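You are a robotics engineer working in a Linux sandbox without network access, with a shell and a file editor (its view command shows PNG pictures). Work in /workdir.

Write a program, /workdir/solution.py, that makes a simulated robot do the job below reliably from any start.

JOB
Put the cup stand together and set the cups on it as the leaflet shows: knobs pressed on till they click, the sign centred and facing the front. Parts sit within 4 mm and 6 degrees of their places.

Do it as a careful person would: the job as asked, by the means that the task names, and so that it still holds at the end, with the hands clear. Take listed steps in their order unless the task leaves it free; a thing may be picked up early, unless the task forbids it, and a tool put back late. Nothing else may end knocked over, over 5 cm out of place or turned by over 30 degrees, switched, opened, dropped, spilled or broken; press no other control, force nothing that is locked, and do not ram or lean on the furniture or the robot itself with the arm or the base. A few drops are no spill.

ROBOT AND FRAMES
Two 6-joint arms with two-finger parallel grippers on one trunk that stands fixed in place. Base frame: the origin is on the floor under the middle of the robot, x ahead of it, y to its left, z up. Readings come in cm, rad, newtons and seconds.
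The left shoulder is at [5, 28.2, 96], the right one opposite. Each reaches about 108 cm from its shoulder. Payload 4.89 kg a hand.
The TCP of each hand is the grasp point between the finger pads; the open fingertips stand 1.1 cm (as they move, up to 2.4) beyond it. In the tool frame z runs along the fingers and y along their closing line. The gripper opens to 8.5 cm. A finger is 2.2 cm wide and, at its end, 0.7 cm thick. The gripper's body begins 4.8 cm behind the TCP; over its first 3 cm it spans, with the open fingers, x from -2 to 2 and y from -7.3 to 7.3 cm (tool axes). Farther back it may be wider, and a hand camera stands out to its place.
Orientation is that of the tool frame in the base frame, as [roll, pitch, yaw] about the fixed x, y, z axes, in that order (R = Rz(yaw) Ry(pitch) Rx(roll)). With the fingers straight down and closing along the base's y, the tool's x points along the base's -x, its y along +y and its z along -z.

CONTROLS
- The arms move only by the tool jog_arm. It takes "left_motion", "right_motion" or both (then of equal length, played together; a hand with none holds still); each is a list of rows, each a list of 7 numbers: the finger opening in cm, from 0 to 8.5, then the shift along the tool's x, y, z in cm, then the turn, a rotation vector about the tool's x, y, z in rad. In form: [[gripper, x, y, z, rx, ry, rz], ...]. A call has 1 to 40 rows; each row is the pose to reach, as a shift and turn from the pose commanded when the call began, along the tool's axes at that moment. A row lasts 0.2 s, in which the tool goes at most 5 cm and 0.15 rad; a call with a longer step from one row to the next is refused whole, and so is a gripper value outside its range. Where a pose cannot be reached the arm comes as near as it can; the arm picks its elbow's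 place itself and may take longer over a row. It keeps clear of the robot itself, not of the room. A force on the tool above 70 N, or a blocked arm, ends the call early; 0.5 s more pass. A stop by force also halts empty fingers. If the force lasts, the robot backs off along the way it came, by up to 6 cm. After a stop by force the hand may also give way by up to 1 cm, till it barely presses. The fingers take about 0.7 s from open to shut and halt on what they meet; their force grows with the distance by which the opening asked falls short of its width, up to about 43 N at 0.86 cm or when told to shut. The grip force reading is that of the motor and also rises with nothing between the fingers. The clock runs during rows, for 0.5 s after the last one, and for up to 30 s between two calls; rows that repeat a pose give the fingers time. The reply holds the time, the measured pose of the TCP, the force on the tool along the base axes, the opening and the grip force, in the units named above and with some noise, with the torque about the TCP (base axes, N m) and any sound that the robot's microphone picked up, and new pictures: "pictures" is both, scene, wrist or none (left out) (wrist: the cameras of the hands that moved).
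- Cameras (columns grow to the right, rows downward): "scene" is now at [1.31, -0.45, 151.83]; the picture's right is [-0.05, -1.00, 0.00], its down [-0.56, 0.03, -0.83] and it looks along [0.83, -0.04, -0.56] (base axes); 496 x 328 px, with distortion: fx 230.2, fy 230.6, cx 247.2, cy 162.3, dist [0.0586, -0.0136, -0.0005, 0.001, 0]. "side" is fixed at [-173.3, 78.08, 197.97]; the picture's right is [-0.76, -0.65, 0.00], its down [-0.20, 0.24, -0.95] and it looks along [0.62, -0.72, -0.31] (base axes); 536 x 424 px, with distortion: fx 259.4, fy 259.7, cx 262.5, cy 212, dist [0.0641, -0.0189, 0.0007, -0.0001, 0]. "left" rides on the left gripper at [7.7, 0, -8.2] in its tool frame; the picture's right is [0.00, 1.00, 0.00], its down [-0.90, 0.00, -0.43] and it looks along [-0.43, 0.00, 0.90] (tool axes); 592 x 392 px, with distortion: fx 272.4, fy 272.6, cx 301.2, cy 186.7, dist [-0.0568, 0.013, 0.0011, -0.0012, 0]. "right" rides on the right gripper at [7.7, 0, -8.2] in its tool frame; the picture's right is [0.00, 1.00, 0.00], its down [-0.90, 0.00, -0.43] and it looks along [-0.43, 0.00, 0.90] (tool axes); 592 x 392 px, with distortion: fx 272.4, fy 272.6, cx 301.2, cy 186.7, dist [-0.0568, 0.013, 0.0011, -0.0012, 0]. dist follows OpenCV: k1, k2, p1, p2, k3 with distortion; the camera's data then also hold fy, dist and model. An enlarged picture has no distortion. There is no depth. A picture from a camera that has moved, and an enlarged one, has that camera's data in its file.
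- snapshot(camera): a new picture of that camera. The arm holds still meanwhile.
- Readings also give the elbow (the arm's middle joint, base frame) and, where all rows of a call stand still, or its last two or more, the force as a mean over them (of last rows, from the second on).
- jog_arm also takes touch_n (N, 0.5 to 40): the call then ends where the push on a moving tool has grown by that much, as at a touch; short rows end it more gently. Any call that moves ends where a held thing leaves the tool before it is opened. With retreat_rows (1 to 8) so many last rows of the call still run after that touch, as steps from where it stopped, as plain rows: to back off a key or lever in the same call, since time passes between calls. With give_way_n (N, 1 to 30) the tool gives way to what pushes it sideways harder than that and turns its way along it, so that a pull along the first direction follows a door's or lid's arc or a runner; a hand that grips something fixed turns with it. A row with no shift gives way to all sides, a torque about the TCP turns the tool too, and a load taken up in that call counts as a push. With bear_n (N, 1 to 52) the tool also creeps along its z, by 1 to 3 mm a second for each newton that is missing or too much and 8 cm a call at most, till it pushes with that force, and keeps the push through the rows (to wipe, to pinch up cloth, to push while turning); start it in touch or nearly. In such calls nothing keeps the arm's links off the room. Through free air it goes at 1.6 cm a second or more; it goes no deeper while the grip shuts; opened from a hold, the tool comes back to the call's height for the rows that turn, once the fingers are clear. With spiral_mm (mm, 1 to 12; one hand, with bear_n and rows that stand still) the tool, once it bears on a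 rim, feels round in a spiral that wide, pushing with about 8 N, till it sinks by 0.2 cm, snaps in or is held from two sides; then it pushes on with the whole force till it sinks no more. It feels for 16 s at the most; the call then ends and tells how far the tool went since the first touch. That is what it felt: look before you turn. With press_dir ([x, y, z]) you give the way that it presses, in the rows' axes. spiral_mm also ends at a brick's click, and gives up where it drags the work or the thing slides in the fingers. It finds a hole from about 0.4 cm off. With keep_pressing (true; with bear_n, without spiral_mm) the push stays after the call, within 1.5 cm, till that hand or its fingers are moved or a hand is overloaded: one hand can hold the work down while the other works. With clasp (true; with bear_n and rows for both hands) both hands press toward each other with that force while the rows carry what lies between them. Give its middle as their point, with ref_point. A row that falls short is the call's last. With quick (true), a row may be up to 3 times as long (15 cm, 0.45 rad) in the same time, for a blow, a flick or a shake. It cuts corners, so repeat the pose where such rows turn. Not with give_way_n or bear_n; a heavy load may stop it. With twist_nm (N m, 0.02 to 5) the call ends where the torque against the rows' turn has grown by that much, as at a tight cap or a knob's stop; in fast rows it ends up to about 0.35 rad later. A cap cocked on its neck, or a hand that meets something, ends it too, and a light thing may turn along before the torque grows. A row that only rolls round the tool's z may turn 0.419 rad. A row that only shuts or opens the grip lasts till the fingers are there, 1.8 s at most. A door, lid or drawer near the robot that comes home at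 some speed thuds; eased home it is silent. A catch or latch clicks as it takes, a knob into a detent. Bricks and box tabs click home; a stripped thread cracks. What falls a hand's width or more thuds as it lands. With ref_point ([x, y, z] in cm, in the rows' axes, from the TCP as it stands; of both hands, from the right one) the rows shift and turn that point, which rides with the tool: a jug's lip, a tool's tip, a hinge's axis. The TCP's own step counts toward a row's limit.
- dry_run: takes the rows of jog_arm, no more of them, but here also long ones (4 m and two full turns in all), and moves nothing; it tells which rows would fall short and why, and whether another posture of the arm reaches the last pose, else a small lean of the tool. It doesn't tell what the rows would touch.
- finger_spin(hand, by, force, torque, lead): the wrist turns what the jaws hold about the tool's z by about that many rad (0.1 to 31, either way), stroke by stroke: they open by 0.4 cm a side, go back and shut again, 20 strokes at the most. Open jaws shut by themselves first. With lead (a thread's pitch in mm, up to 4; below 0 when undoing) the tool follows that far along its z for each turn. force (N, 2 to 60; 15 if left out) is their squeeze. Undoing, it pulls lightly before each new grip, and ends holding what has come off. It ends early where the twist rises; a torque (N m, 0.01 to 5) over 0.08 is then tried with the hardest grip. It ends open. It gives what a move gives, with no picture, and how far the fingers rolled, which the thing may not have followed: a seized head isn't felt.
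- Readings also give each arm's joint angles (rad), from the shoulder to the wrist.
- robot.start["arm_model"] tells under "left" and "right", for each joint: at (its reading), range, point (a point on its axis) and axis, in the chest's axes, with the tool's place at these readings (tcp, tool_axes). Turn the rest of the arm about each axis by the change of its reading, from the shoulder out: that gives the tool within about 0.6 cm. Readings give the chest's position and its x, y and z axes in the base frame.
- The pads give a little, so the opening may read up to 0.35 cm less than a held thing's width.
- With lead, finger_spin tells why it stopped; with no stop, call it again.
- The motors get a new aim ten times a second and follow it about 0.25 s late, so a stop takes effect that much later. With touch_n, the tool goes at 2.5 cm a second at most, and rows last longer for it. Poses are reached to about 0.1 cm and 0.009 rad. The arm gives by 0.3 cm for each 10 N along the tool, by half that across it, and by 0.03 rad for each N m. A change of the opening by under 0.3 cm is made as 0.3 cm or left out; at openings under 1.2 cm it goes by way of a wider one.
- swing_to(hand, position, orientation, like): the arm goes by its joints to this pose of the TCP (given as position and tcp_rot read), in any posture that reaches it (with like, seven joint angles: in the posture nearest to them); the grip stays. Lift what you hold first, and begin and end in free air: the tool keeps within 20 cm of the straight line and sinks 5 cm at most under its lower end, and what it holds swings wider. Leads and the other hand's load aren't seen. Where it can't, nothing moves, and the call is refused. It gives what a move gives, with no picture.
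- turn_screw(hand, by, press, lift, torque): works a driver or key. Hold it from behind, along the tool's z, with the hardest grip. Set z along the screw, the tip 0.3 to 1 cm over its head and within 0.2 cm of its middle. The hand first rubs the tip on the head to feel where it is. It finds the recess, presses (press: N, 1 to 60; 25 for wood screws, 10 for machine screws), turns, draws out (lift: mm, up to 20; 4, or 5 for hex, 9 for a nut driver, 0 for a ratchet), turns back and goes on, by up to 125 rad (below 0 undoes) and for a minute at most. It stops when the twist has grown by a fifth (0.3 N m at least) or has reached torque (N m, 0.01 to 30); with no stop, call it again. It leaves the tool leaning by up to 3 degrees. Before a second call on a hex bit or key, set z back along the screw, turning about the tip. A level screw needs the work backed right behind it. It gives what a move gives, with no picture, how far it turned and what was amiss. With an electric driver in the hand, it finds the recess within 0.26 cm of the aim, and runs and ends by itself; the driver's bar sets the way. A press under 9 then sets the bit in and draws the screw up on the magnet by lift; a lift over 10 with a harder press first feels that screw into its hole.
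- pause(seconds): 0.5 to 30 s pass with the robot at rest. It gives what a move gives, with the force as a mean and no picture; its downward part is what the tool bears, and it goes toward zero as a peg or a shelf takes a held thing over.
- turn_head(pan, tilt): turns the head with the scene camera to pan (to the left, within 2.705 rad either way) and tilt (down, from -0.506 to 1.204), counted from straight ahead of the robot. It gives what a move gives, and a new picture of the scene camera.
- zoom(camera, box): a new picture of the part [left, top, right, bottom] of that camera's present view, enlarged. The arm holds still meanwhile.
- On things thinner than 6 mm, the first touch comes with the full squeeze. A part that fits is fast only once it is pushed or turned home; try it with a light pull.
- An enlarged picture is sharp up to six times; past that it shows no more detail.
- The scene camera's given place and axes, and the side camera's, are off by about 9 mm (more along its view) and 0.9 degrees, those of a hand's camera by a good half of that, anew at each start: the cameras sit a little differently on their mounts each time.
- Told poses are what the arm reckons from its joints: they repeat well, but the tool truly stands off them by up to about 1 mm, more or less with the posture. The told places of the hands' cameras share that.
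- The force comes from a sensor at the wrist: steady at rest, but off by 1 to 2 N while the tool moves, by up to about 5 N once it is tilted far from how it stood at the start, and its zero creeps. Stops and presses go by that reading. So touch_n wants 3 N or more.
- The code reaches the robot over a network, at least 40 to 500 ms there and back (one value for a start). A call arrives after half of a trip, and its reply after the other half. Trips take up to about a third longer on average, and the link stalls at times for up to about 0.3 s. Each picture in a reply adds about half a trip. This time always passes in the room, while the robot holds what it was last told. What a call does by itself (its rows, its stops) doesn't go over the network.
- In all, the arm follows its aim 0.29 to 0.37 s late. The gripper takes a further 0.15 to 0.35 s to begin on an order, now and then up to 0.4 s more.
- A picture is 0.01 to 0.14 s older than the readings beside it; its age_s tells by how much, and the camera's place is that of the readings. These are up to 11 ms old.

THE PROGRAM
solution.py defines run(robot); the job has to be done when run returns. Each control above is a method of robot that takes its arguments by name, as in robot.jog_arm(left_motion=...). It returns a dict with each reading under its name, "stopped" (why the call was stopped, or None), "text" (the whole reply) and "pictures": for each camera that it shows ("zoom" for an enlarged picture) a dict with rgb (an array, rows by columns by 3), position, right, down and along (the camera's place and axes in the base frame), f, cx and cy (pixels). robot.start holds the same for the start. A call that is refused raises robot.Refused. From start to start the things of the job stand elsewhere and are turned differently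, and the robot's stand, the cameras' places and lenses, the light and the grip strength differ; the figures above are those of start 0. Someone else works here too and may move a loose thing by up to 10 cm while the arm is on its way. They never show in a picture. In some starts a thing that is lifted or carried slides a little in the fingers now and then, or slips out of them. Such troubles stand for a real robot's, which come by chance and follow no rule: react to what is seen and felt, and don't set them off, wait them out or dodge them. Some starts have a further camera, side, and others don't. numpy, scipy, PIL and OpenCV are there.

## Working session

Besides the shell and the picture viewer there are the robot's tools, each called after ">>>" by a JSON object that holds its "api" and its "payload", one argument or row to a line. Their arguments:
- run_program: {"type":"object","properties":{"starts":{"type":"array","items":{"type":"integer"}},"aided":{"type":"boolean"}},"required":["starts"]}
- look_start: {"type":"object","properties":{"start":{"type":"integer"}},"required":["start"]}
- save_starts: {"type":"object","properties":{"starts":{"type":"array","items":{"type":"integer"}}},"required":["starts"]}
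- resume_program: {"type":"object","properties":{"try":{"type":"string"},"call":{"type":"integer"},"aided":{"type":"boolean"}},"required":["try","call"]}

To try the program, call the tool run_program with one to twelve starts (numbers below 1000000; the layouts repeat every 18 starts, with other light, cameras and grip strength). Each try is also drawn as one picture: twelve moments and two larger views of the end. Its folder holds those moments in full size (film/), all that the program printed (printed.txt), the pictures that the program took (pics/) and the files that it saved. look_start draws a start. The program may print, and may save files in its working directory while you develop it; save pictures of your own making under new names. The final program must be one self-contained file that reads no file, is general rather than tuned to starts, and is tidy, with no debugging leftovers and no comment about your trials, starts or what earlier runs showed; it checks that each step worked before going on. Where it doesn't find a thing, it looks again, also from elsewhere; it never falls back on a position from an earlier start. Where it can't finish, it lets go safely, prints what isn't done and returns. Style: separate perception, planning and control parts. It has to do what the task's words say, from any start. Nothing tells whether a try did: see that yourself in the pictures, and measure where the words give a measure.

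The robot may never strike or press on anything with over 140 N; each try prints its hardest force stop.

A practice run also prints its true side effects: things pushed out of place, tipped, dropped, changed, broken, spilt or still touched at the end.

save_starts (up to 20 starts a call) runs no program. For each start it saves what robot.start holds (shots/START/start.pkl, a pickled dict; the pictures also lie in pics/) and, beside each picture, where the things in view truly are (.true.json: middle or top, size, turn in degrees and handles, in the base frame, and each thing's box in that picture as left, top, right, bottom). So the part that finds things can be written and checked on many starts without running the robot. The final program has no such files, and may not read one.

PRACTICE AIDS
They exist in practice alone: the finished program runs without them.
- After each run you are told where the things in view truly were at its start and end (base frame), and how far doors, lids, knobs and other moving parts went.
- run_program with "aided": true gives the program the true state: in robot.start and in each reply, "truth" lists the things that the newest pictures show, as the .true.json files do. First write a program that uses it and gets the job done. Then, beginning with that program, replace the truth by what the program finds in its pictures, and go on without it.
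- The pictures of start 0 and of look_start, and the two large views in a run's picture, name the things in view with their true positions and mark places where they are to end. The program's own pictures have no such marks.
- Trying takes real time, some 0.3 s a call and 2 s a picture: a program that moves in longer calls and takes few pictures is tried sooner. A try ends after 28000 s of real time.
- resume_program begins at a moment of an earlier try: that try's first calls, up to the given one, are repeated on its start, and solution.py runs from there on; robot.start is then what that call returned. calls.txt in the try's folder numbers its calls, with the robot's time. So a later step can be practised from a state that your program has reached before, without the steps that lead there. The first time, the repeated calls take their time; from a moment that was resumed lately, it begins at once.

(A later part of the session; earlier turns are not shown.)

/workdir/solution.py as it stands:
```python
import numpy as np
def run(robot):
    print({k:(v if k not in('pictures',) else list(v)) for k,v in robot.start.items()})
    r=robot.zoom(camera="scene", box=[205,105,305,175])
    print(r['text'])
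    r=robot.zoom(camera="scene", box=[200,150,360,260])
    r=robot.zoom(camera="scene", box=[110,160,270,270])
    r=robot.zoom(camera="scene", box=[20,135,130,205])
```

View /tmp/v.png

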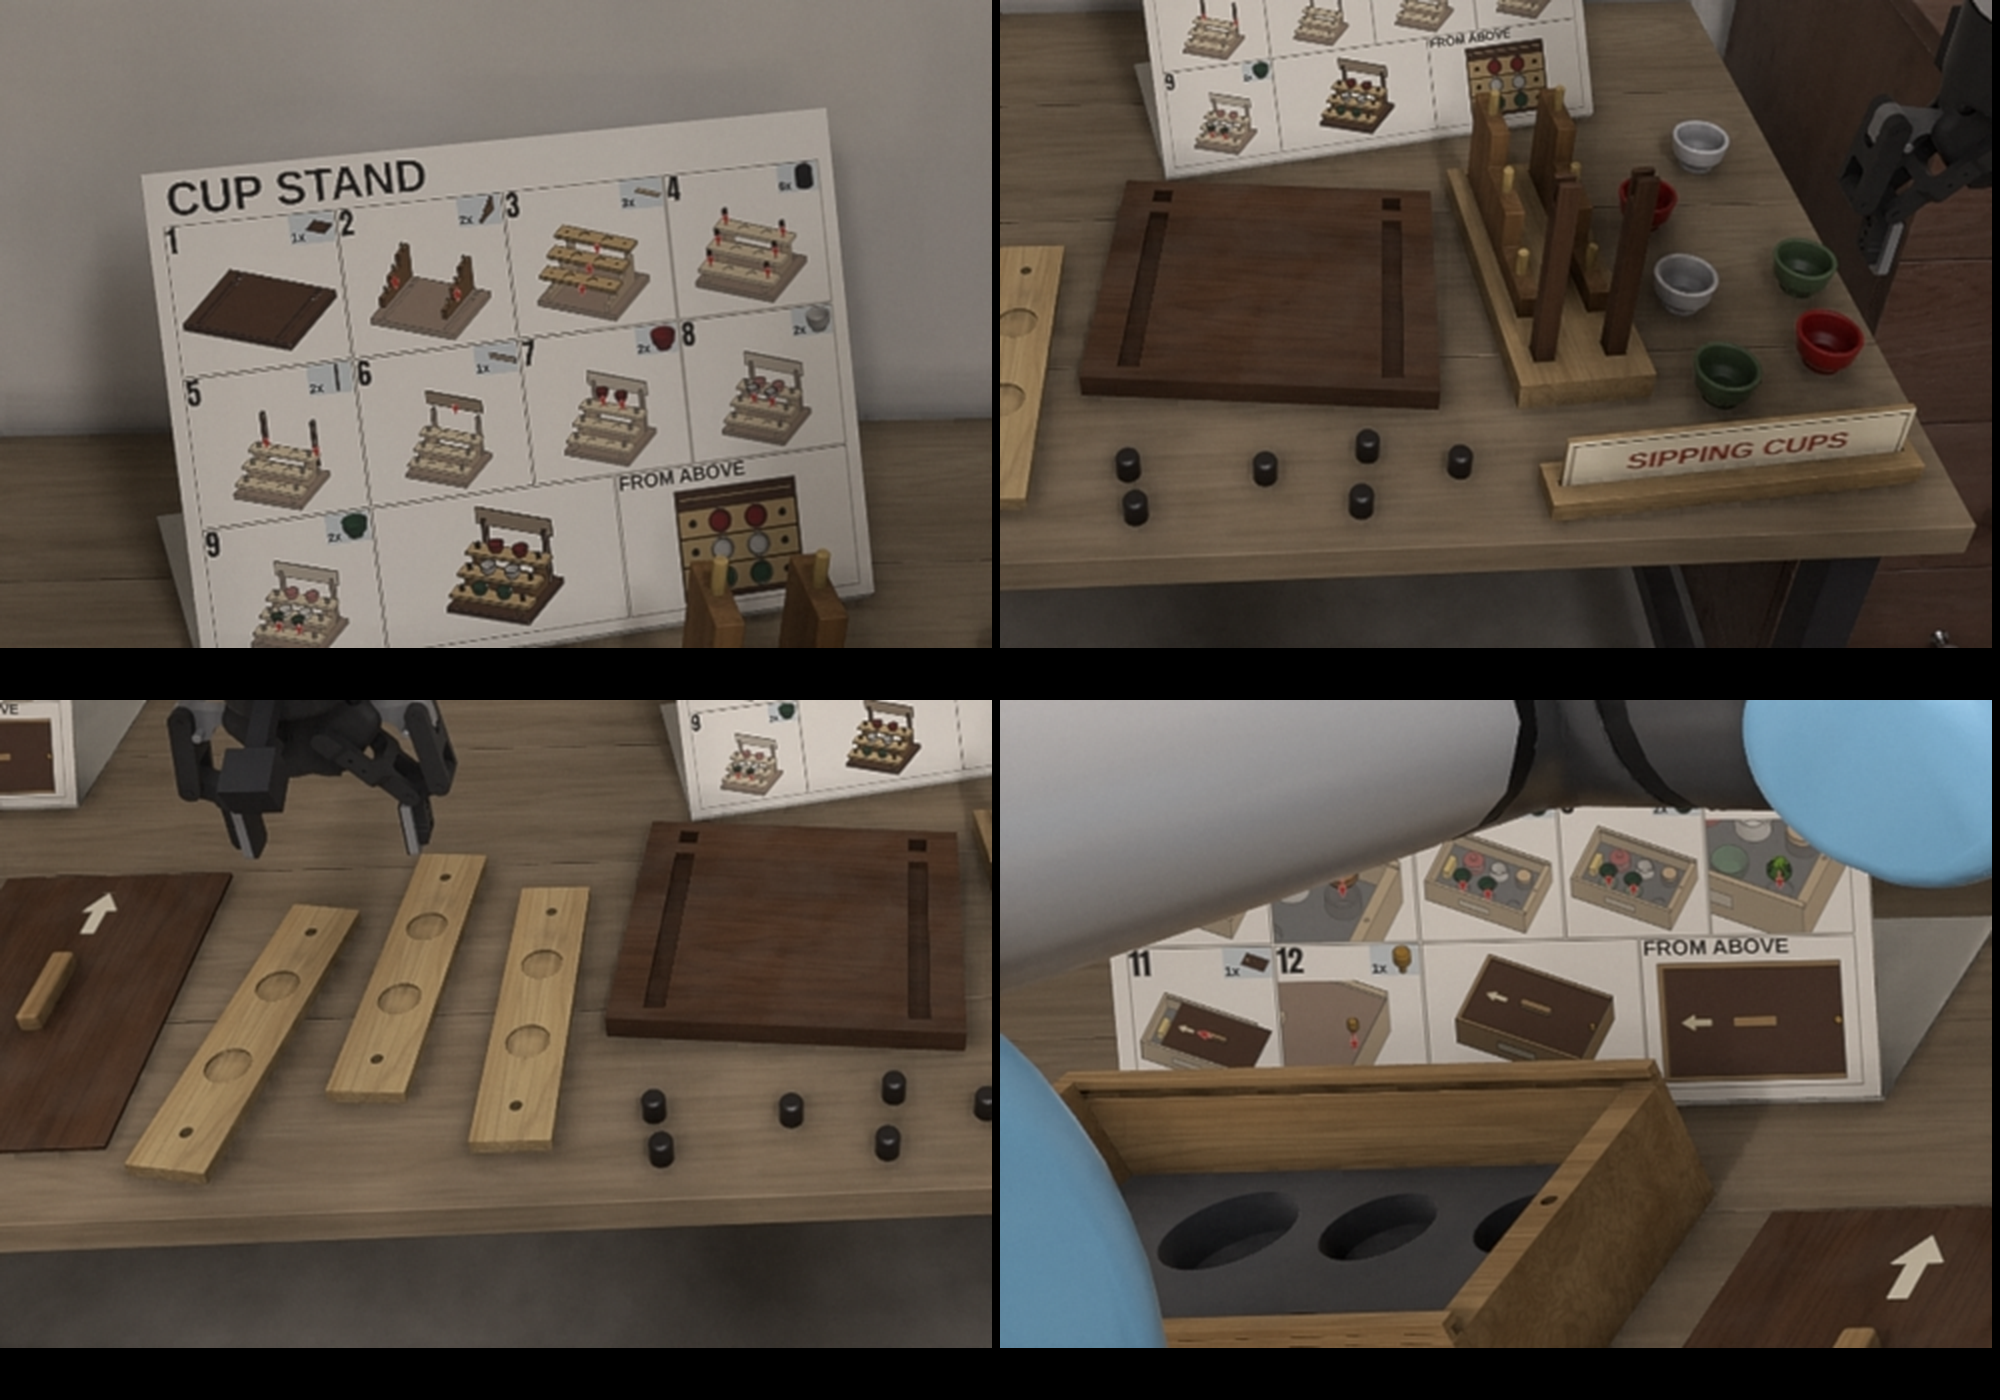

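```bash
cd /workdir; python3 -c "
from PIL import Image
for part in (0,1):
  W=Image.new('RGB',(496*3,328*3))
  for k in range(9):
    i=Image.open(f'shots/{k+9*part}/pics/000_scene.png').convert('RGB')
    print(i.size)
    W.paste(i,((k%3)*496,(k//3)*328))
  W=W.resize((2000,1323),Image.LANCZOS)
  W.save(f'/tmp/v{part}.png')
"
python3 - <<'EOF'
import json,glob,pickle
for s in range(18):
    seen={}
    for c in ('scene','left','right','side'):
        try: d=json.load(open(f'/workdir/shots/{s}/pics/000_{c}.true.json'))
        except: continue
        for t in d['things']:
            seen[(t['name'],tuple(t['centre']))]=t
    st=pickle.load(open(f'/workdir/shots/{s}/start.pkl','rb'))
    print('==',s,st['left_position'],st['right_position'],st['chest position'],st['head pan, tilt'])
    print('; '.join(f"{t['name'].replace('sipping ','').replace('stand ','')} {t['centre']} {t['yaw']:.0f}" for k,t in sorted(seen.items())))
    print(sorted(set((t['name'].split()[-1],tuple(t['size'])) for t in seen.values())))
EOF
```

```text
(496, 328)
(496, 328)
(496, 328)
(496, 328)
(496, 328)
(496, 328)
(496, 328)
(496, 328)
(496, 328)
(496, 328)
(496, 328)
(496, 328)
(496, 328)
(496, 328)
(496, 328)
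(496, 328)
(496, 328)
(496, 328)
== 0 [64.98, 24.26, 100.91] [55.26, -39.3, 103.01] [0.01, -0.01, 95.99] [-0.045, 0.593]
black knob [63.3, 6.9, 74.0] -104; cup sign [64.4, -35.0, 76.3] -85; cup base [84.8, -2.9, 74.0] -96; green cup [72.4, -36.8, 74.6] -6; green cup [84.0, -46.9, 74.6] -179; red cup [75.5, -45.8, 74.6] 163; red cup [92.7, -36.1, 74.6] -179; sign post [74.8, -23.3, 83.0] -86; sign post [75.3, -28.9, 83.0] -86; shelf [75.7, 37.9, 73.6] -10; shelf [77.2, 17.2, 73.6] -1; shelf [81.9, 27.3, 73.6] -4; stepped side [87.8, -22.4, 80.6] -86; stepped side [88.2, -28.0, 80.6] -86; white cup [82.4, -36.5, 74.6] -169; white cup [100.6, -43.1, 74.6] -2
[('base', (27.0, 23.5, 2.0)), ('cup', (5.0, 4.9, 3.2)), ('knob', (1.8, 1.8, 2.0)), ('post', (1.6, 1.6, 19.0)), ('shelf', (26.0, 5.6, 1.2)), ('side', (1.6, 18.0, 12.2)), ('sign', (25.0, 0.5, 5.5))]
== 1 [55.3, 8.76, 109.15] [66.51, -38.29, 101.91] [-0.0, -0.01, 96.02] [-0.147, 0.764]
black knob [71.9, 1.9, 74.0] -2; cup sign [64.4, -40.2, 76.3] -89; cup base [88.8, -8.1, 74.0] -87; green cup [76.2, -40.9, 74.6] -177; green cup [84.3, -49.6, 74.6] 175; red cup [76.4, -50.7, 74.6] -173; red cup [91.9, -41.0, 74.6] -180; sign post [73.4, -28.0, 83.0] -89; sign post [73.5, -33.6, 83.0] -89; shelf [80.5, 21.0, 73.6] 3; shelf [83.0, 32.2, 73.6] 4; shelf [88.5, 11.8, 73.6] 5; stepped side [86.4, -27.7, 80.6] -89; stepped side [86.5, -33.3, 80.6] -89; white cup [85.1, -41.1, 74.6] -180; white cup [99.4, -42.3, 74.6] -157
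[('base', (27.0, 23.5, 2.0)), ('cup', (5.0, 4.9, 3.2)), ('knob', (1.8, 1.8, 2.0)), ('post', (1.6, 1.6, 19.0)), ('shelf', (26.0, 5.6, 1.2)), ('side', (1.6, 18.0, 12.2)), ('sign', (25.0, 0.5, 5.5))]
== 2 [55.87, 4.26, 102.69] [58.26, -44.46, 102.24] [-0.01, 0.0, 95.98] [-0.14, 0.763]
black knob [62.7, -1.9, 74.0] -102; cup sign [67.4, -44.5, 76.3] -94; cup base [87.3, -13.7, 74.0] -92; green cup [74.8, -45.5, 74.6] -180; green cup [83.2, -54.5, 74.6] 10; red cup [74.8, -53.5, 74.6] -180; red cup [91.8, -45.5, 74.6] -180; sign post [77.2, -32.3, 83.0] -89; sign post [77.3, -37.9, 83.0] -89; shelf [80.5, 15.1, 73.6] -5; shelf [84.4, 6.0, 73.6] -178; shelf [93.1, 29.6, 73.6] 176; stepped side [90.2, -32.1, 80.6] -89; stepped side [90.3, -37.7, 80.6] -89; white cup [84.2, -46.1, 74.6] 159; white cup [99.5, -46.0, 74.6] 168
[('base', (27.0, 23.5, 2.0)), ('cup', (5.0, 4.9, 3.2)), ('knob', (1.8, 1.8, 2.0)), ('post', (1.6, 1.6, 19.0)), ('shelf', (26.0, 5.6, 1.2)), ('side', (1.6, 18.0, 12.2)), ('sign', (25.0, 0.5, 5.5))]
== 3 [64.09, 23.51, 108.53] [62.87, -35.28, 104.36] [-0.01, 0.01, 96.0] [-0.044, 0.742]
black knob [73.0, 1.6, 74.0] -79; cup sign [64.8, -30.0, 76.3] -88; cup base [90.0, 3.7, 74.0] -89; green cup [72.6, -30.8, 74.6] 175; green cup [84.9, -38.8, 74.6] 177; red cup [76.6, -39.4, 74.6] 161; red cup [95.0, -32.0, 74.6] -153; sign post [72.9, -21.9, 83.0] -93; sign post [73.2, -16.3, 83.0] -93; shelf [77.0, 32.2, 73.6] 5; shelf [80.0, 22.4, 73.6] -3; shelf [83.9, 41.3, 73.6] -179; stepped side [85.9, -22.6, 80.6] -93; stepped side [86.2, -17.0, 80.6] -93; white cup [80.5, -31.2, 74.6] -92; white cup [103.7, -38.1, 74.6] 158
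[('base', (27.0, 23.5, 2.0)), ('cup', (5.0, 4.9, 3.2)), ('knob', (1.8, 1.8, 2.0)), ('post', (1.6, 1.6, 19.0)), ('shelf', (26.0, 5.6, 1.2)), ('side', (1.6, 18.0, 12.2)), ('sign', (25.0, 0.5, 5.5))]
== 4 [51.87, 21.19, 103.22] [69.68, -32.93, 100.96] [-0.01, -0.01, 95.98] [-0.094, 0.799]
black knob [70.2, 8.1, 74.0] -72; cup sign [66.3, -33.6, 76.3] -83; cup base [87.7, -2.8, 74.0] -82; green cup [74.5, -36.2, 74.6] 171; green cup [82.3, -44.7, 74.6] 136; red cup [73.8, -44.8, 74.6] -179; red cup [92.8, -36.5, 74.6] -159; sign post [74.3, -28.0, 83.0] -90; sign post [74.3, -22.4, 83.0] -90; shelf [75.3, 40.1, 73.6] 0; shelf [78.4, 18.3, 73.6] 1; shelf [87.5, 30.3, 73.6] 11; stepped side [87.3, -28.0, 80.6] -90; stepped side [87.3, -22.4, 80.6] -90; white cup [84.0, -35.5, 74.6] 179; white cup [101.5, -42.6, 74.6] -164
[('base', (27.0, 23.5, 2.0)), ('cup', (5.0, 4.9, 3.2)), ('knob', (1.8, 1.8, 2.0)), ('post', (1.6, 1.6, 19.0)), ('shelf', (26.0, 5.6, 1.2)), ('side', (1.6, 18.0, 12.2)), ('sign', (25.0, 0.5, 5.5))]
== 5 [64.22, 7.61, 101.02] [56.35, -46.88, 103.98] [-0.02, 0.01, 96.0] [-0.187, 0.738]
black knob [72.6, 0.9, 74.0] -83; cup sign [69.8, -44.7, 76.3] -95; cup base [94.4, -12.6, 74.0] -91; green cup [81.0, -46.2, 74.6] 179; green cup [87.5, -55.1, 74.6] 174; red cup [78.9, -53.5, 74.6] -170; red cup [96.3, -47.0, 74.6] -179; sign post [78.6, -37.1, 83.0] -93; sign post [78.8, -31.5, 83.0] -93; shelf [82.0, 6.9, 73.6] -180; shelf [82.7, 15.5, 73.6] -4; shelf [85.9, 27.6, 73.6] 13; stepped side [91.6, -37.7, 80.6] -93; stepped side [91.8, -32.1, 80.6] -93; white cup [87.9, -46.7, 74.6] -172; white cup [98.5, -54.4, 74.6] -54
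[('base', (27.0, 23.5, 2.0)), ('cup', (5.0, 4.9, 3.2)), ('knob', (1.8, 1.8, 2.0)), ('post', (1.6, 1.6, 19.0)), ('shelf', (26.0, 5.6, 1.2)), ('side', (1.6, 18.0, 12.2)), ('sign', (25.0, 0.5, 5.5))]
== 6 [57.77, 23.41, 103.18] [50.13, -31.84, 102.27] [-0.01, -0.0, 95.99] [0.075, 0.656]
black knob [70.2, 9.3, 74.0] -54; cup sign [67.1, -33.9, 76.3] -93; cup base [87.4, -3.2, 74.0] -98; green cup [75.3, -36.1, 74.6] 171; green cup [83.5, -44.0, 74.6] 173; red cup [74.8, -46.6, 74.6] 177; red cup [93.1, -35.6, 74.6] -178; sign post [74.3, -28.0, 83.0] -90; sign post [74.3, -22.4, 83.0] -90; shelf [75.7, 39.4, 73.6] -6; shelf [80.3, 17.7, 73.6] -3; shelf [80.7, 29.2, 73.6] 0; stepped side [87.3, -28.0, 80.6] -90; stepped side [87.3, -22.4, 80.6] -90; white cup [82.6, -36.0, 74.6] -173; white cup [102.3, -41.2, 74.6] 35
[('base', (27.0, 23.5, 2.0)), ('cup', (5.0, 4.9, 3.2)), ('knob', (1.8, 1.8, 2.0)), ('post', (1.6, 1.6, 19.0)), ('shelf', (26.0, 5.6, 1.2)), ('side', (1.6, 18.0, 12.2)), ('sign', (25.0, 0.5, 5.5))]
== 7 [53.92, 15.39, 101.31] [58.03, -34.83, 103.82] [0.0, 0.01, 96.0] [-0.023, 0.747]
black knob [68.5, 7.2, 74.0] -109; cup sign [72.0, -36.0, 76.3] -91; cup base [88.0, -6.5, 74.0] -91; green cup [81.2, -41.1, 74.6] -179; green cup [87.9, -48.8, 74.6] 158; red cup [79.9, -48.5, 74.6] 178; red cup [103.1, -40.7, 74.6] 169; sign post [82.8, -31.5, 83.0] -96; sign post [83.4, -25.9, 83.0] -96; shelf [79.4, 32.4, 73.6] 6; shelf [84.8, 12.0, 73.6] 0; shelf [86.5, 21.5, 73.6] -176; stepped side [95.8, -32.8, 80.6] -96; stepped side [96.3, -27.2, 80.6] -96; white cup [88.3, -40.5, 74.6] 180; white cup [103.2, -48.8, 74.6] 17
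[('base', (27.0, 23.5, 2.0)), ('cup', (5.0, 4.9, 3.2)), ('knob', (1.8, 1.8, 2.0)), ('post', (1.6, 1.6, 19.0)), ('shelf', (26.0, 5.6, 1.2)), ('side', (1.6, 18.0, 12.2)), ('sign', (25.0, 0.5, 5.5))]
== 8 [57.28, 18.49, 102.76] [59.83, -30.55, 103.5] [-0.01, -0.01, 96.01] [-0.035, 0.773]
black knob [71.1, 6.7, 74.0] -119; cup sign [65.4, -33.1, 76.3] -82; cup base [86.9, -1.3, 74.0] -88; green cup [75.5, -34.6, 74.6] 161; green cup [82.4, -44.0, 74.6] -161; red cup [74.8, -45.7, 74.6] 174; red cup [95.7, -36.5, 74.6] -176; sign post [73.5, -21.0, 83.0] -89; sign post [73.6, -26.6, 83.0] -89; shelf [78.1, 36.0, 73.6] -180; shelf [79.8, 17.5, 73.6] 1; shelf [79.8, 25.7, 73.6] 0; stepped side [86.5, -20.8, 80.6] -89; stepped side [86.6, -26.4, 80.6] -89; white cup [84.7, -37.0, 74.6] -180; white cup [98.3, -44.8, 74.6] 126
[('base', (27.0, 23.5, 2.0)), ('cup', (5.0, 4.9, 3.2)), ('knob', (1.8, 1.8, 2.0)), ('post', (1.6, 1.6, 19.0)), ('shelf', (26.0, 5.6, 1.2)), ('side', (1.6, 18.0, 12.2)), ('sign', (25.0, 0.5, 5.5))]
== 9 [54.74, 12.09, 102.27] [66.45, -40.64, 103.61] [0.01, -0.0, 95.99] [0.017, 0.768]
black knob [63.6, 14.7, 74.0] -47; cup sign [63.8, -33.6, 76.3] -93; cup base [87.9, -2.0, 74.0] -5; green cup [70.8, -36.7, 74.6] -178; green cup [83.1, -42.4, 74.6] -168; red cup [72.5, -46.5, 74.6] 179; red cup [93.9, -37.5, 74.6] 178; sign post [73.7, -28.1, 83.0] -92; sign post [73.8, -22.5, 83.0] -92; shelf [76.7, 38.6, 73.6] 9; shelf [80.5, 26.0, 73.6] 4; shelf [86.3, 17.9, 73.6] 180; stepped side [86.6, -28.6, 80.6] -92; stepped side [86.8, -23.0, 80.6] -92; white cup [83.3, -35.5, 74.6] -180; white cup [100.1, -44.8, 74.6] -160
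[('base', (27.0, 23.5, 2.0)), ('cup', (5.0, 4.9, 3.2)), ('knob', (1.8, 1.8, 2.0)), ('post', (1.6, 1.6, 19.0)), ('shelf', (26.0, 5.6, 1.2)), ('side', (1.6, 18.0, 12.2)), ('sign', (25.0, 0.5, 5.5))]
== 10 [55.12, 10.23, 99.96] [61.03, -30.82, 100.98] [-0.0, 0.0, 95.99] [-0.119, 0.763]
black knob [68.7, -5.4, 74.0] -121; cup sign [69.4, -37.2, 76.3] -85; cup base [90.5, -7.8, 74.0] -98; green cup [77.6, -39.9, 74.6] -171; green cup [89.0, -50.6, 74.6] 158; red cup [81.6, -51.1, 74.6] -176; red cup [97.3, -42.1, 74.6] 160; sign post [79.3, -33.0, 83.0] -90; sign post [79.3, -27.4, 83.0] -90; shelf [80.9, 31.5, 73.6] 5; shelf [84.4, 12.4, 73.6] 3; shelf [85.2, 23.2, 73.6] -1; stepped side [92.3, -33.0, 80.6] -90; stepped side [92.3, -27.4, 80.6] -90; white cup [87.9, -41.5, 74.6] -171; white cup [106.4, -44.0, 74.6] 172
[('base', (27.0, 23.5, 2.0)), ('cup', (5.0, 4.9, 3.2)), ('knob', (1.8, 1.8, 2.0)), ('post', (1.6, 1.6, 19.0)), ('shelf', (26.0, 5.6, 1.2)), ('side', (1.6, 18.0, 12.2)), ('sign', (25.0, 0.5, 5.5))]
== 11 [56.8, 23.65, 105.25] [53.48, -33.9, 99.44] [0.0, -0.0, 95.98] [-0.063, 0.75]
black knob [64.2, 11.0, 74.0] -95; cup sign [65.0, -35.2, 76.3] -95; cup base [83.4, -1.6, 74.0] -94; green cup [73.6, -34.4, 74.6] -169; green cup [83.6, -43.5, 74.6] -74; red cup [73.6, -44.4, 74.6] 50; red cup [92.8, -35.7, 74.6] 151; sign post [72.8, -21.6, 83.0] -89; sign post [72.9, -27.2, 83.0] -89; shelf [77.5, 26.1, 73.6] 3; shelf [79.3, 18.1, 73.6] -1; shelf [86.9, 38.8, 73.6] -8; stepped side [85.8, -21.3, 80.6] -89; stepped side [85.9, -26.9, 80.6] -89; white cup [81.1, -34.9, 74.6] -172; white cup [101.3, -32.9, 74.6] -157
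[('base', (27.0, 23.5, 2.0)), ('cup', (5.0, 4.9, 3.2)), ('knob', (1.8, 1.8, 2.0)), ('post', (1.6, 1.6, 19.0)), ('shelf', (26.0, 5.6, 1.2)), ('side', (1.6, 18.0, 12.2)), ('sign', (25.0, 0.5, 5.5))]
== 12 [54.76, 11.88, 107.92] [59.87, -51.98, 98.92] [-0.01, 0.0, 96.01] [-0.168, 0.756]
black knob [66.9, -0.9, 74.0] 31; cup sign [66.3, -42.9, 76.3] -97; cup base [86.0, -12.7, 74.0] -84; green cup [74.3, -44.9, 74.6] 174; green cup [84.6, -55.8, 74.6] -172; red cup [75.8, -54.0, 74.6] -180; red cup [97.6, -45.8, 74.6] -175; sign post [74.3, -38.0, 83.0] -90; sign post [74.3, -32.4, 83.0] -90; shelf [78.3, 15.9, 73.6] -2; shelf [79.8, 7.0, 73.6] 0; shelf [82.2, 28.4, 73.6] 1; stepped side [87.3, -38.0, 80.6] -90; stepped side [87.3, -32.4, 80.6] -90; white cup [83.1, -47.9, 74.6] -179; white cup [96.6, -55.5, 74.6] -154
[('base', (27.0, 23.5, 2.0)), ('cup', (5.0, 4.9, 3.2)), ('knob', (1.8, 1.8, 2.0)), ('post', (1.6, 1.6, 19.0)), ('shelf', (26.0, 5.6, 1.2)), ('side', (1.6, 18.0, 12.2)), ('sign', (25.0, 0.5, 5.5))]
== 13 [63.25, 16.51, 102.18] [55.38, -28.23, 100.18] [-0.01, -0.01, 96.01] [-0.014, 0.744]
black knob [72.5, 15.0, 74.0] -77; cup sign [70.9, -35.8, 76.3] -93; cup base [89.9, -0.3, 74.0] -4; green cup [80.3, -35.8, 74.6] -156; green cup [88.9, -43.5, 74.6] -111; red cup [78.6, -46.2, 74.6] 172; red cup [97.0, -36.4, 74.6] -157; sign post [79.3, -27.8, 83.0] -89; sign post [79.3, -22.2, 83.0] -89; shelf [80.7, 28.7, 73.6] 0; shelf [81.2, 39.9, 73.6] -4; shelf [86.4, 20.8, 73.6] -2; stepped side [92.3, -27.7, 80.6] -89; stepped side [92.3, -22.1, 80.6] -89; white cup [89.5, -36.1, 74.6] -177; white cup [108.7, -38.7, 74.6] 157
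[('base', (27.0, 23.5, 2.0)), ('cup', (5.0, 4.9, 3.2)), ('knob', (1.8, 1.8, 2.0)), ('post', (1.6, 1.6, 19.0)), ('shelf', (26.0, 5.6, 1.2)), ('side', (1.6, 18.0, 12.2)), ('sign', (25.0, 0.5, 5.5))]
== 14 [50.39, 24.51, 107.13] [56.55, -21.71, 105.5] [-0.0, -0.01, 95.99] [0.101, 0.606]
black knob [79.1, 6.0, 74.0] -90; cup sign [70.6, -30.9, 76.3] -88; cup base [94.7, 2.1, 74.0] -86; green cup [77.1, -29.8, 74.6] 177; green cup [86.5, -39.2, 74.6] 163; red cup [77.6, -39.5, 74.6] 161; red cup [97.5, -30.6, 74.6] -171; sign post [80.5, -22.2, 83.0] -93; sign post [80.8, -16.6, 83.0] -93; shelf [83.1, 21.9, 73.6] -3; shelf [85.2, 31.6, 73.6] 1; shelf [92.5, 42.3, 73.6] -13; stepped side [93.5, -22.8, 80.6] -93; stepped side [93.8, -17.2, 80.6] -93; white cup [88.6, -31.4, 74.6] 179; white cup [97.1, -40.4, 74.6] -166
[('base', (27.0, 23.5, 2.0)), ('cup', (5.0, 4.9, 3.2)), ('knob', (1.8, 1.8, 2.0)), ('post', (1.6, 1.6, 19.0)), ('shelf', (26.0, 5.6, 1.2)), ('side', (1.6, 18.0, 12.2)), ('sign', (25.0, 0.5, 5.5))]
== 15 [55.17, 9.82, 99.91] [62.06, -37.01, 107.23] [-0.0, -0.0, 96.0] [-0.089, 0.756]
black knob [63.6, -0.8, 74.0] -54; cup sign [65.6, -38.4, 76.3] -91; cup base [85.6, -8.8, 74.0] -91; green cup [75.4, -40.6, 74.6] -172; green cup [84.5, -51.1, 74.6] 179; red cup [75.4, -48.8, 74.6] -136; red cup [93.7, -45.2, 74.6] 166; sign post [78.6, -27.5, 83.0] -88; sign post [78.8, -33.1, 83.0] -88; shelf [77.8, 11.8, 73.6] 178; shelf [78.4, 21.0, 73.6] 1; shelf [95.2, 34.4, 73.6] 1; stepped side [91.6, -27.0, 80.6] -88; stepped side [91.8, -32.6, 80.6] -88; white cup [84.2, -41.8, 74.6] -162; white cup [101.8, -40.8, 74.6] -178
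[('base', (27.0, 23.5, 2.0)), ('cup', (5.0, 4.9, 3.2)), ('knob', (1.8, 1.8, 2.0)), ('post', (1.6, 1.6, 19.0)), ('shelf', (26.0, 5.6, 1.2)), ('side', (1.6, 18.0, 12.2)), ('sign', (25.0, 0.5, 5.5))]
== 16 [55.25, 9.64, 108.94] [57.22, -31.36, 98.93] [0.01, 0.01, 96.01] [-0.103, 0.74]
black knob [67.7, 5.0, 74.0] -85; cup sign [70.8, -40.2, 76.3] -99; cup base [93.2, -7.9, 74.0] -79; green cup [80.4, -40.5, 74.6] -152; green cup [88.4, -49.6, 74.6] 168; red cup [80.8, -49.1, 74.6] 171; red cup [96.1, -43.4, 74.6] 174; sign post [79.3, -33.0, 83.0] -90; sign post [79.3, -27.4, 83.0] -90; shelf [84.8, 31.5, 73.6] 12; shelf [86.3, 12.8, 73.6] -2; shelf [86.6, 20.9, 73.6] 2; stepped side [92.3, -33.0, 80.6] -90; stepped side [92.3, -27.4, 80.6] -90; white cup [88.1, -39.6, 74.6] -174; white cup [108.9, -44.3, 74.6] -150
[('base', (27.0, 23.5, 2.0)), ('cup', (5.0, 4.9, 3.2)), ('knob', (1.8, 1.8, 2.0)), ('post', (1.6, 1.6, 19.0)), ('shelf', (26.0, 5.6, 1.2)), ('side', (1.6, 18.0, 12.2)), ('sign', (25.0, 0.5, 5.5))]
== 17 [66.94, 22.01, 101.57] [62.11, -27.58, 104.13] [0.0, 0.01, 96.0] [-0.051, 0.764]
black knob [67.7, 9.2, 74.0] -103; cup sign [65.2, -35.7, 76.3] -92; cup base [85.4, -2.3, 74.0] -84; green cup [74.4, -36.6, 74.6] 173; green cup [84.5, -43.2, 74.6] 175; red cup [72.8, -44.1, 74.6] -173; red cup [96.2, -36.0, 74.6] 142; sign post [73.4, -27.9, 83.0] -90; sign post [73.4, -22.3, 83.0] -90; shelf [79.8, 17.0, 73.6] 0; shelf [83.5, 26.7, 73.6] -1; shelf [83.8, 37.6, 73.6] -4; stepped side [86.4, -27.8, 80.6] -90; stepped side [86.4, -22.2, 80.6] -90; white cup [82.9, -36.2, 74.6] 176; white cup [98.6, -45.2, 74.6] 177
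[('base', (27.0, 23.5, 2.0)), ('cup', (5.0, 4.9, 3.2)), ('knob', (1.8, 1.8, 2.0)), ('post', (1.6, 1.6, 19.0)), ('shelf', (26.0, 5.6, 1.2)), ('side', (1.6, 18.0, 12.2)), ('sign', (25.0, 0.5, 5.5))]
```

View /tmp/v0.png

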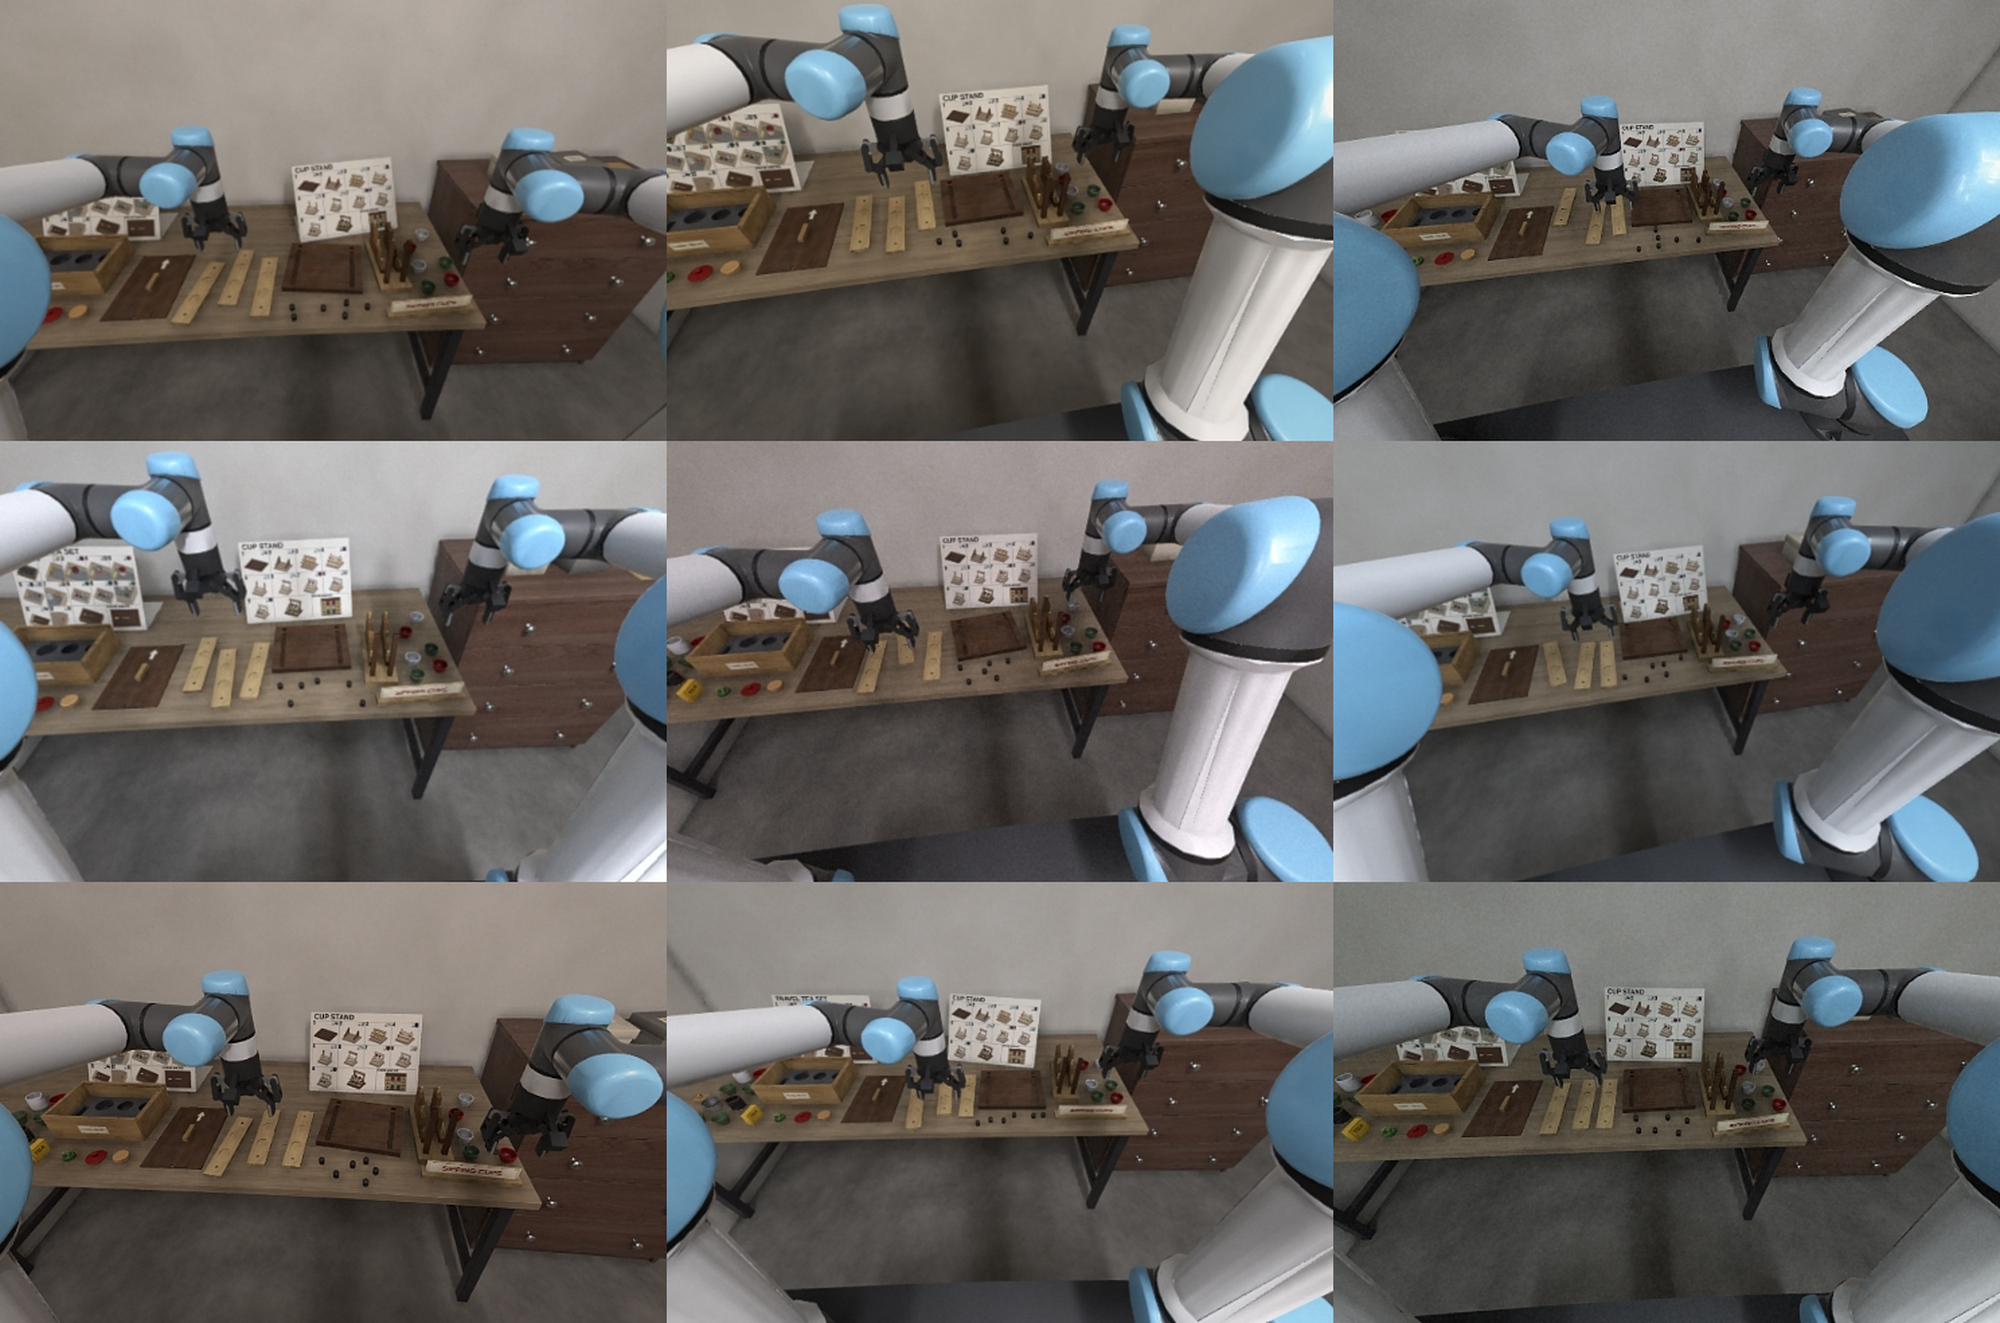

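View /tmp/v1.png

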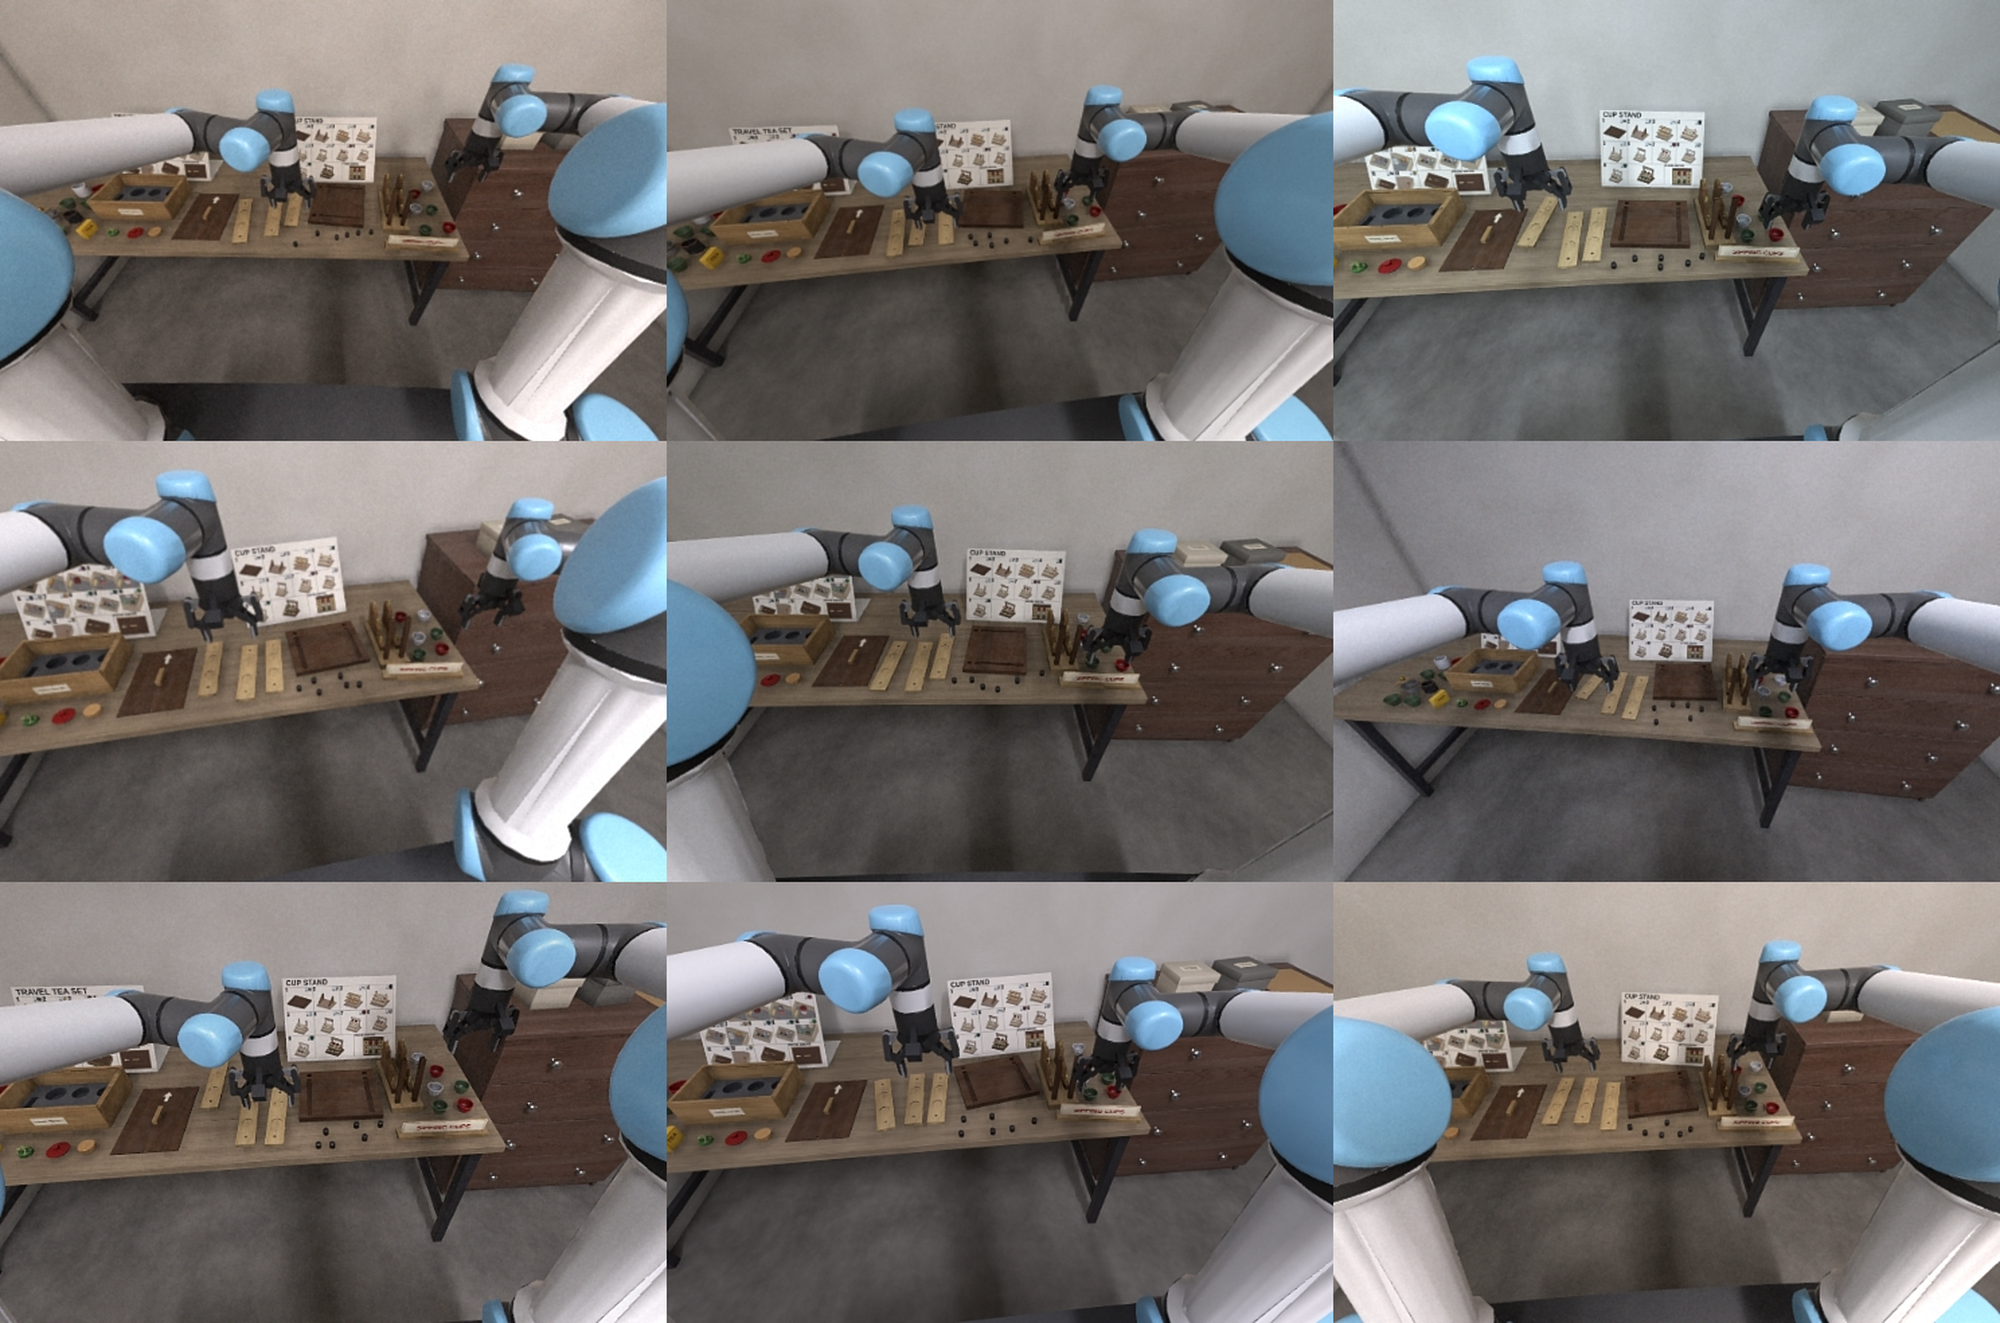

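```bash
mkdir -p /workdir/dev; cd /workdir; cat > dev/lib0.py <<'EOF'
import numpy as np, pickle, math
from scipy.spatial.transform import Rotation as Rot
def rpy(r): return Rot.from_euler('xyz', r).as_matrix()
def Rz(a): return Rot.from_euler('z', a).as_matrix()
def down(yaw=0., tilt=0.):
    return Rz(yaw) @ np.diag([-1.,1,-1]) @ Rot.from_euler('y', tilt).as_matrix()
class Arm:
    def __init__(s, robot, side):
        s.robot=robot; s.side=side; s.grip=8.5; s.take(robot.start)
    def take(s, r):
        s.r=r; s.p=np.array(r[s.side+'_position']); s.R=rpy(r[s.side+'_tcp_rot'])
        s.F=np.array(r[s.side+'_wrist_force']); s.open=r[s.side+'_opening']
        return r
    def go(s, p, R=None, grip=None, step=4., hold=1, **kw):
        R = s.R if R is None else R
        if grip is not None: s.grip=grip
        d=s.R.T@(np.array(p)-s.p); w=Rot.from_matrix(s.R.T@R).as_rotvec()
        n=max(1,int(math.ceil(max(np.linalg.norm(d)/step, np.linalg.norm(w)/0.14))))
        rows=[[s.grip,*(d*k/n),*(w*k/n)] for k in range(1,n+1)]
        rows+= [rows[-1]]*hold
        rows=[[float(v) for v in r] for r in rows]
        kw.setdefault('pictures','none')
        return s.take(s.robot.jog_arm(**{s.side+'_motion':rows}, **kw))
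    def look(s, target, dist, yaw=0., tilt=0.):
        R=down(yaw,tilt)
        cam=np.array(target)-R@np.array([-.4293,0,.9032])*dist
        return s.go(cam-R@np.array([7.7,0,-8.2]),R)
def truth(robot,name):
    return [t for t in robot.start['truth'] if name in t['name']]
EOF
cat dev/lib0.py > solution.py; cat >> solution.py <<'EOF'
def run(robot):
    L=Arm(robot,'left'); Rr=Arm(robot,'right')
    L.go(L.p+[0,8,5])
    def shot(a,boxes=()):
        robot.snapshot(camera=a.side)
        for b in boxes: robot.zoom(camera=a.side,box=b)
    mid=[202,121,400,252]
    Rr.go(Rr.p+[0,0,8])
    print(Rr.look([84.8,-2.9,75],32)['text']); shot(Rr,[[140,60,460,272]])
    print(Rr.look([84.8,-2.9,75],32,0,0.44)['text']); shot(Rr,[[140,60,460,272]])
    Rr.go([70,-20,112])
    print(Rr.look([84,-25,84],36)['text']); shot(Rr,[[180,60,420,272]])
    print(Rr.look([84,-23,82],38,-1.57,-0.35)['text']); shot(Rr,[[140,60,460,272]])
    print(Rr.look([75,-26,92.5],22,0,0)['text']); shot(Rr,[[250,152,350,218]])
    print(Rr.look([64.4,-35,76],30,0,-0.4)['text']); shot(Rr,[[140,60,460,272]])
    print(Rr.look([72.4,-36.8,75],28,0,-0.3)['text']); shot(Rr,[[250,152,350,218]])
    Rr.go([60,-40,112],down())
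    print(L.look([77.2,17.2,74],32,-1.57,0.44)['text']); shot(L,[[160,90,440,280]])
    print(L.look([63.3,6.9,74],20,0,-0.3)['text']); shot(L,[[250,152,350,218]])
    print(L.look([106,-10,86],32,0,-0.6)['text']); shot(L,[[140,60,300,186],[300,60,460,186],[140,186,300,312],[300,186,460,312]])
EOF
```

```text
(no output)
```

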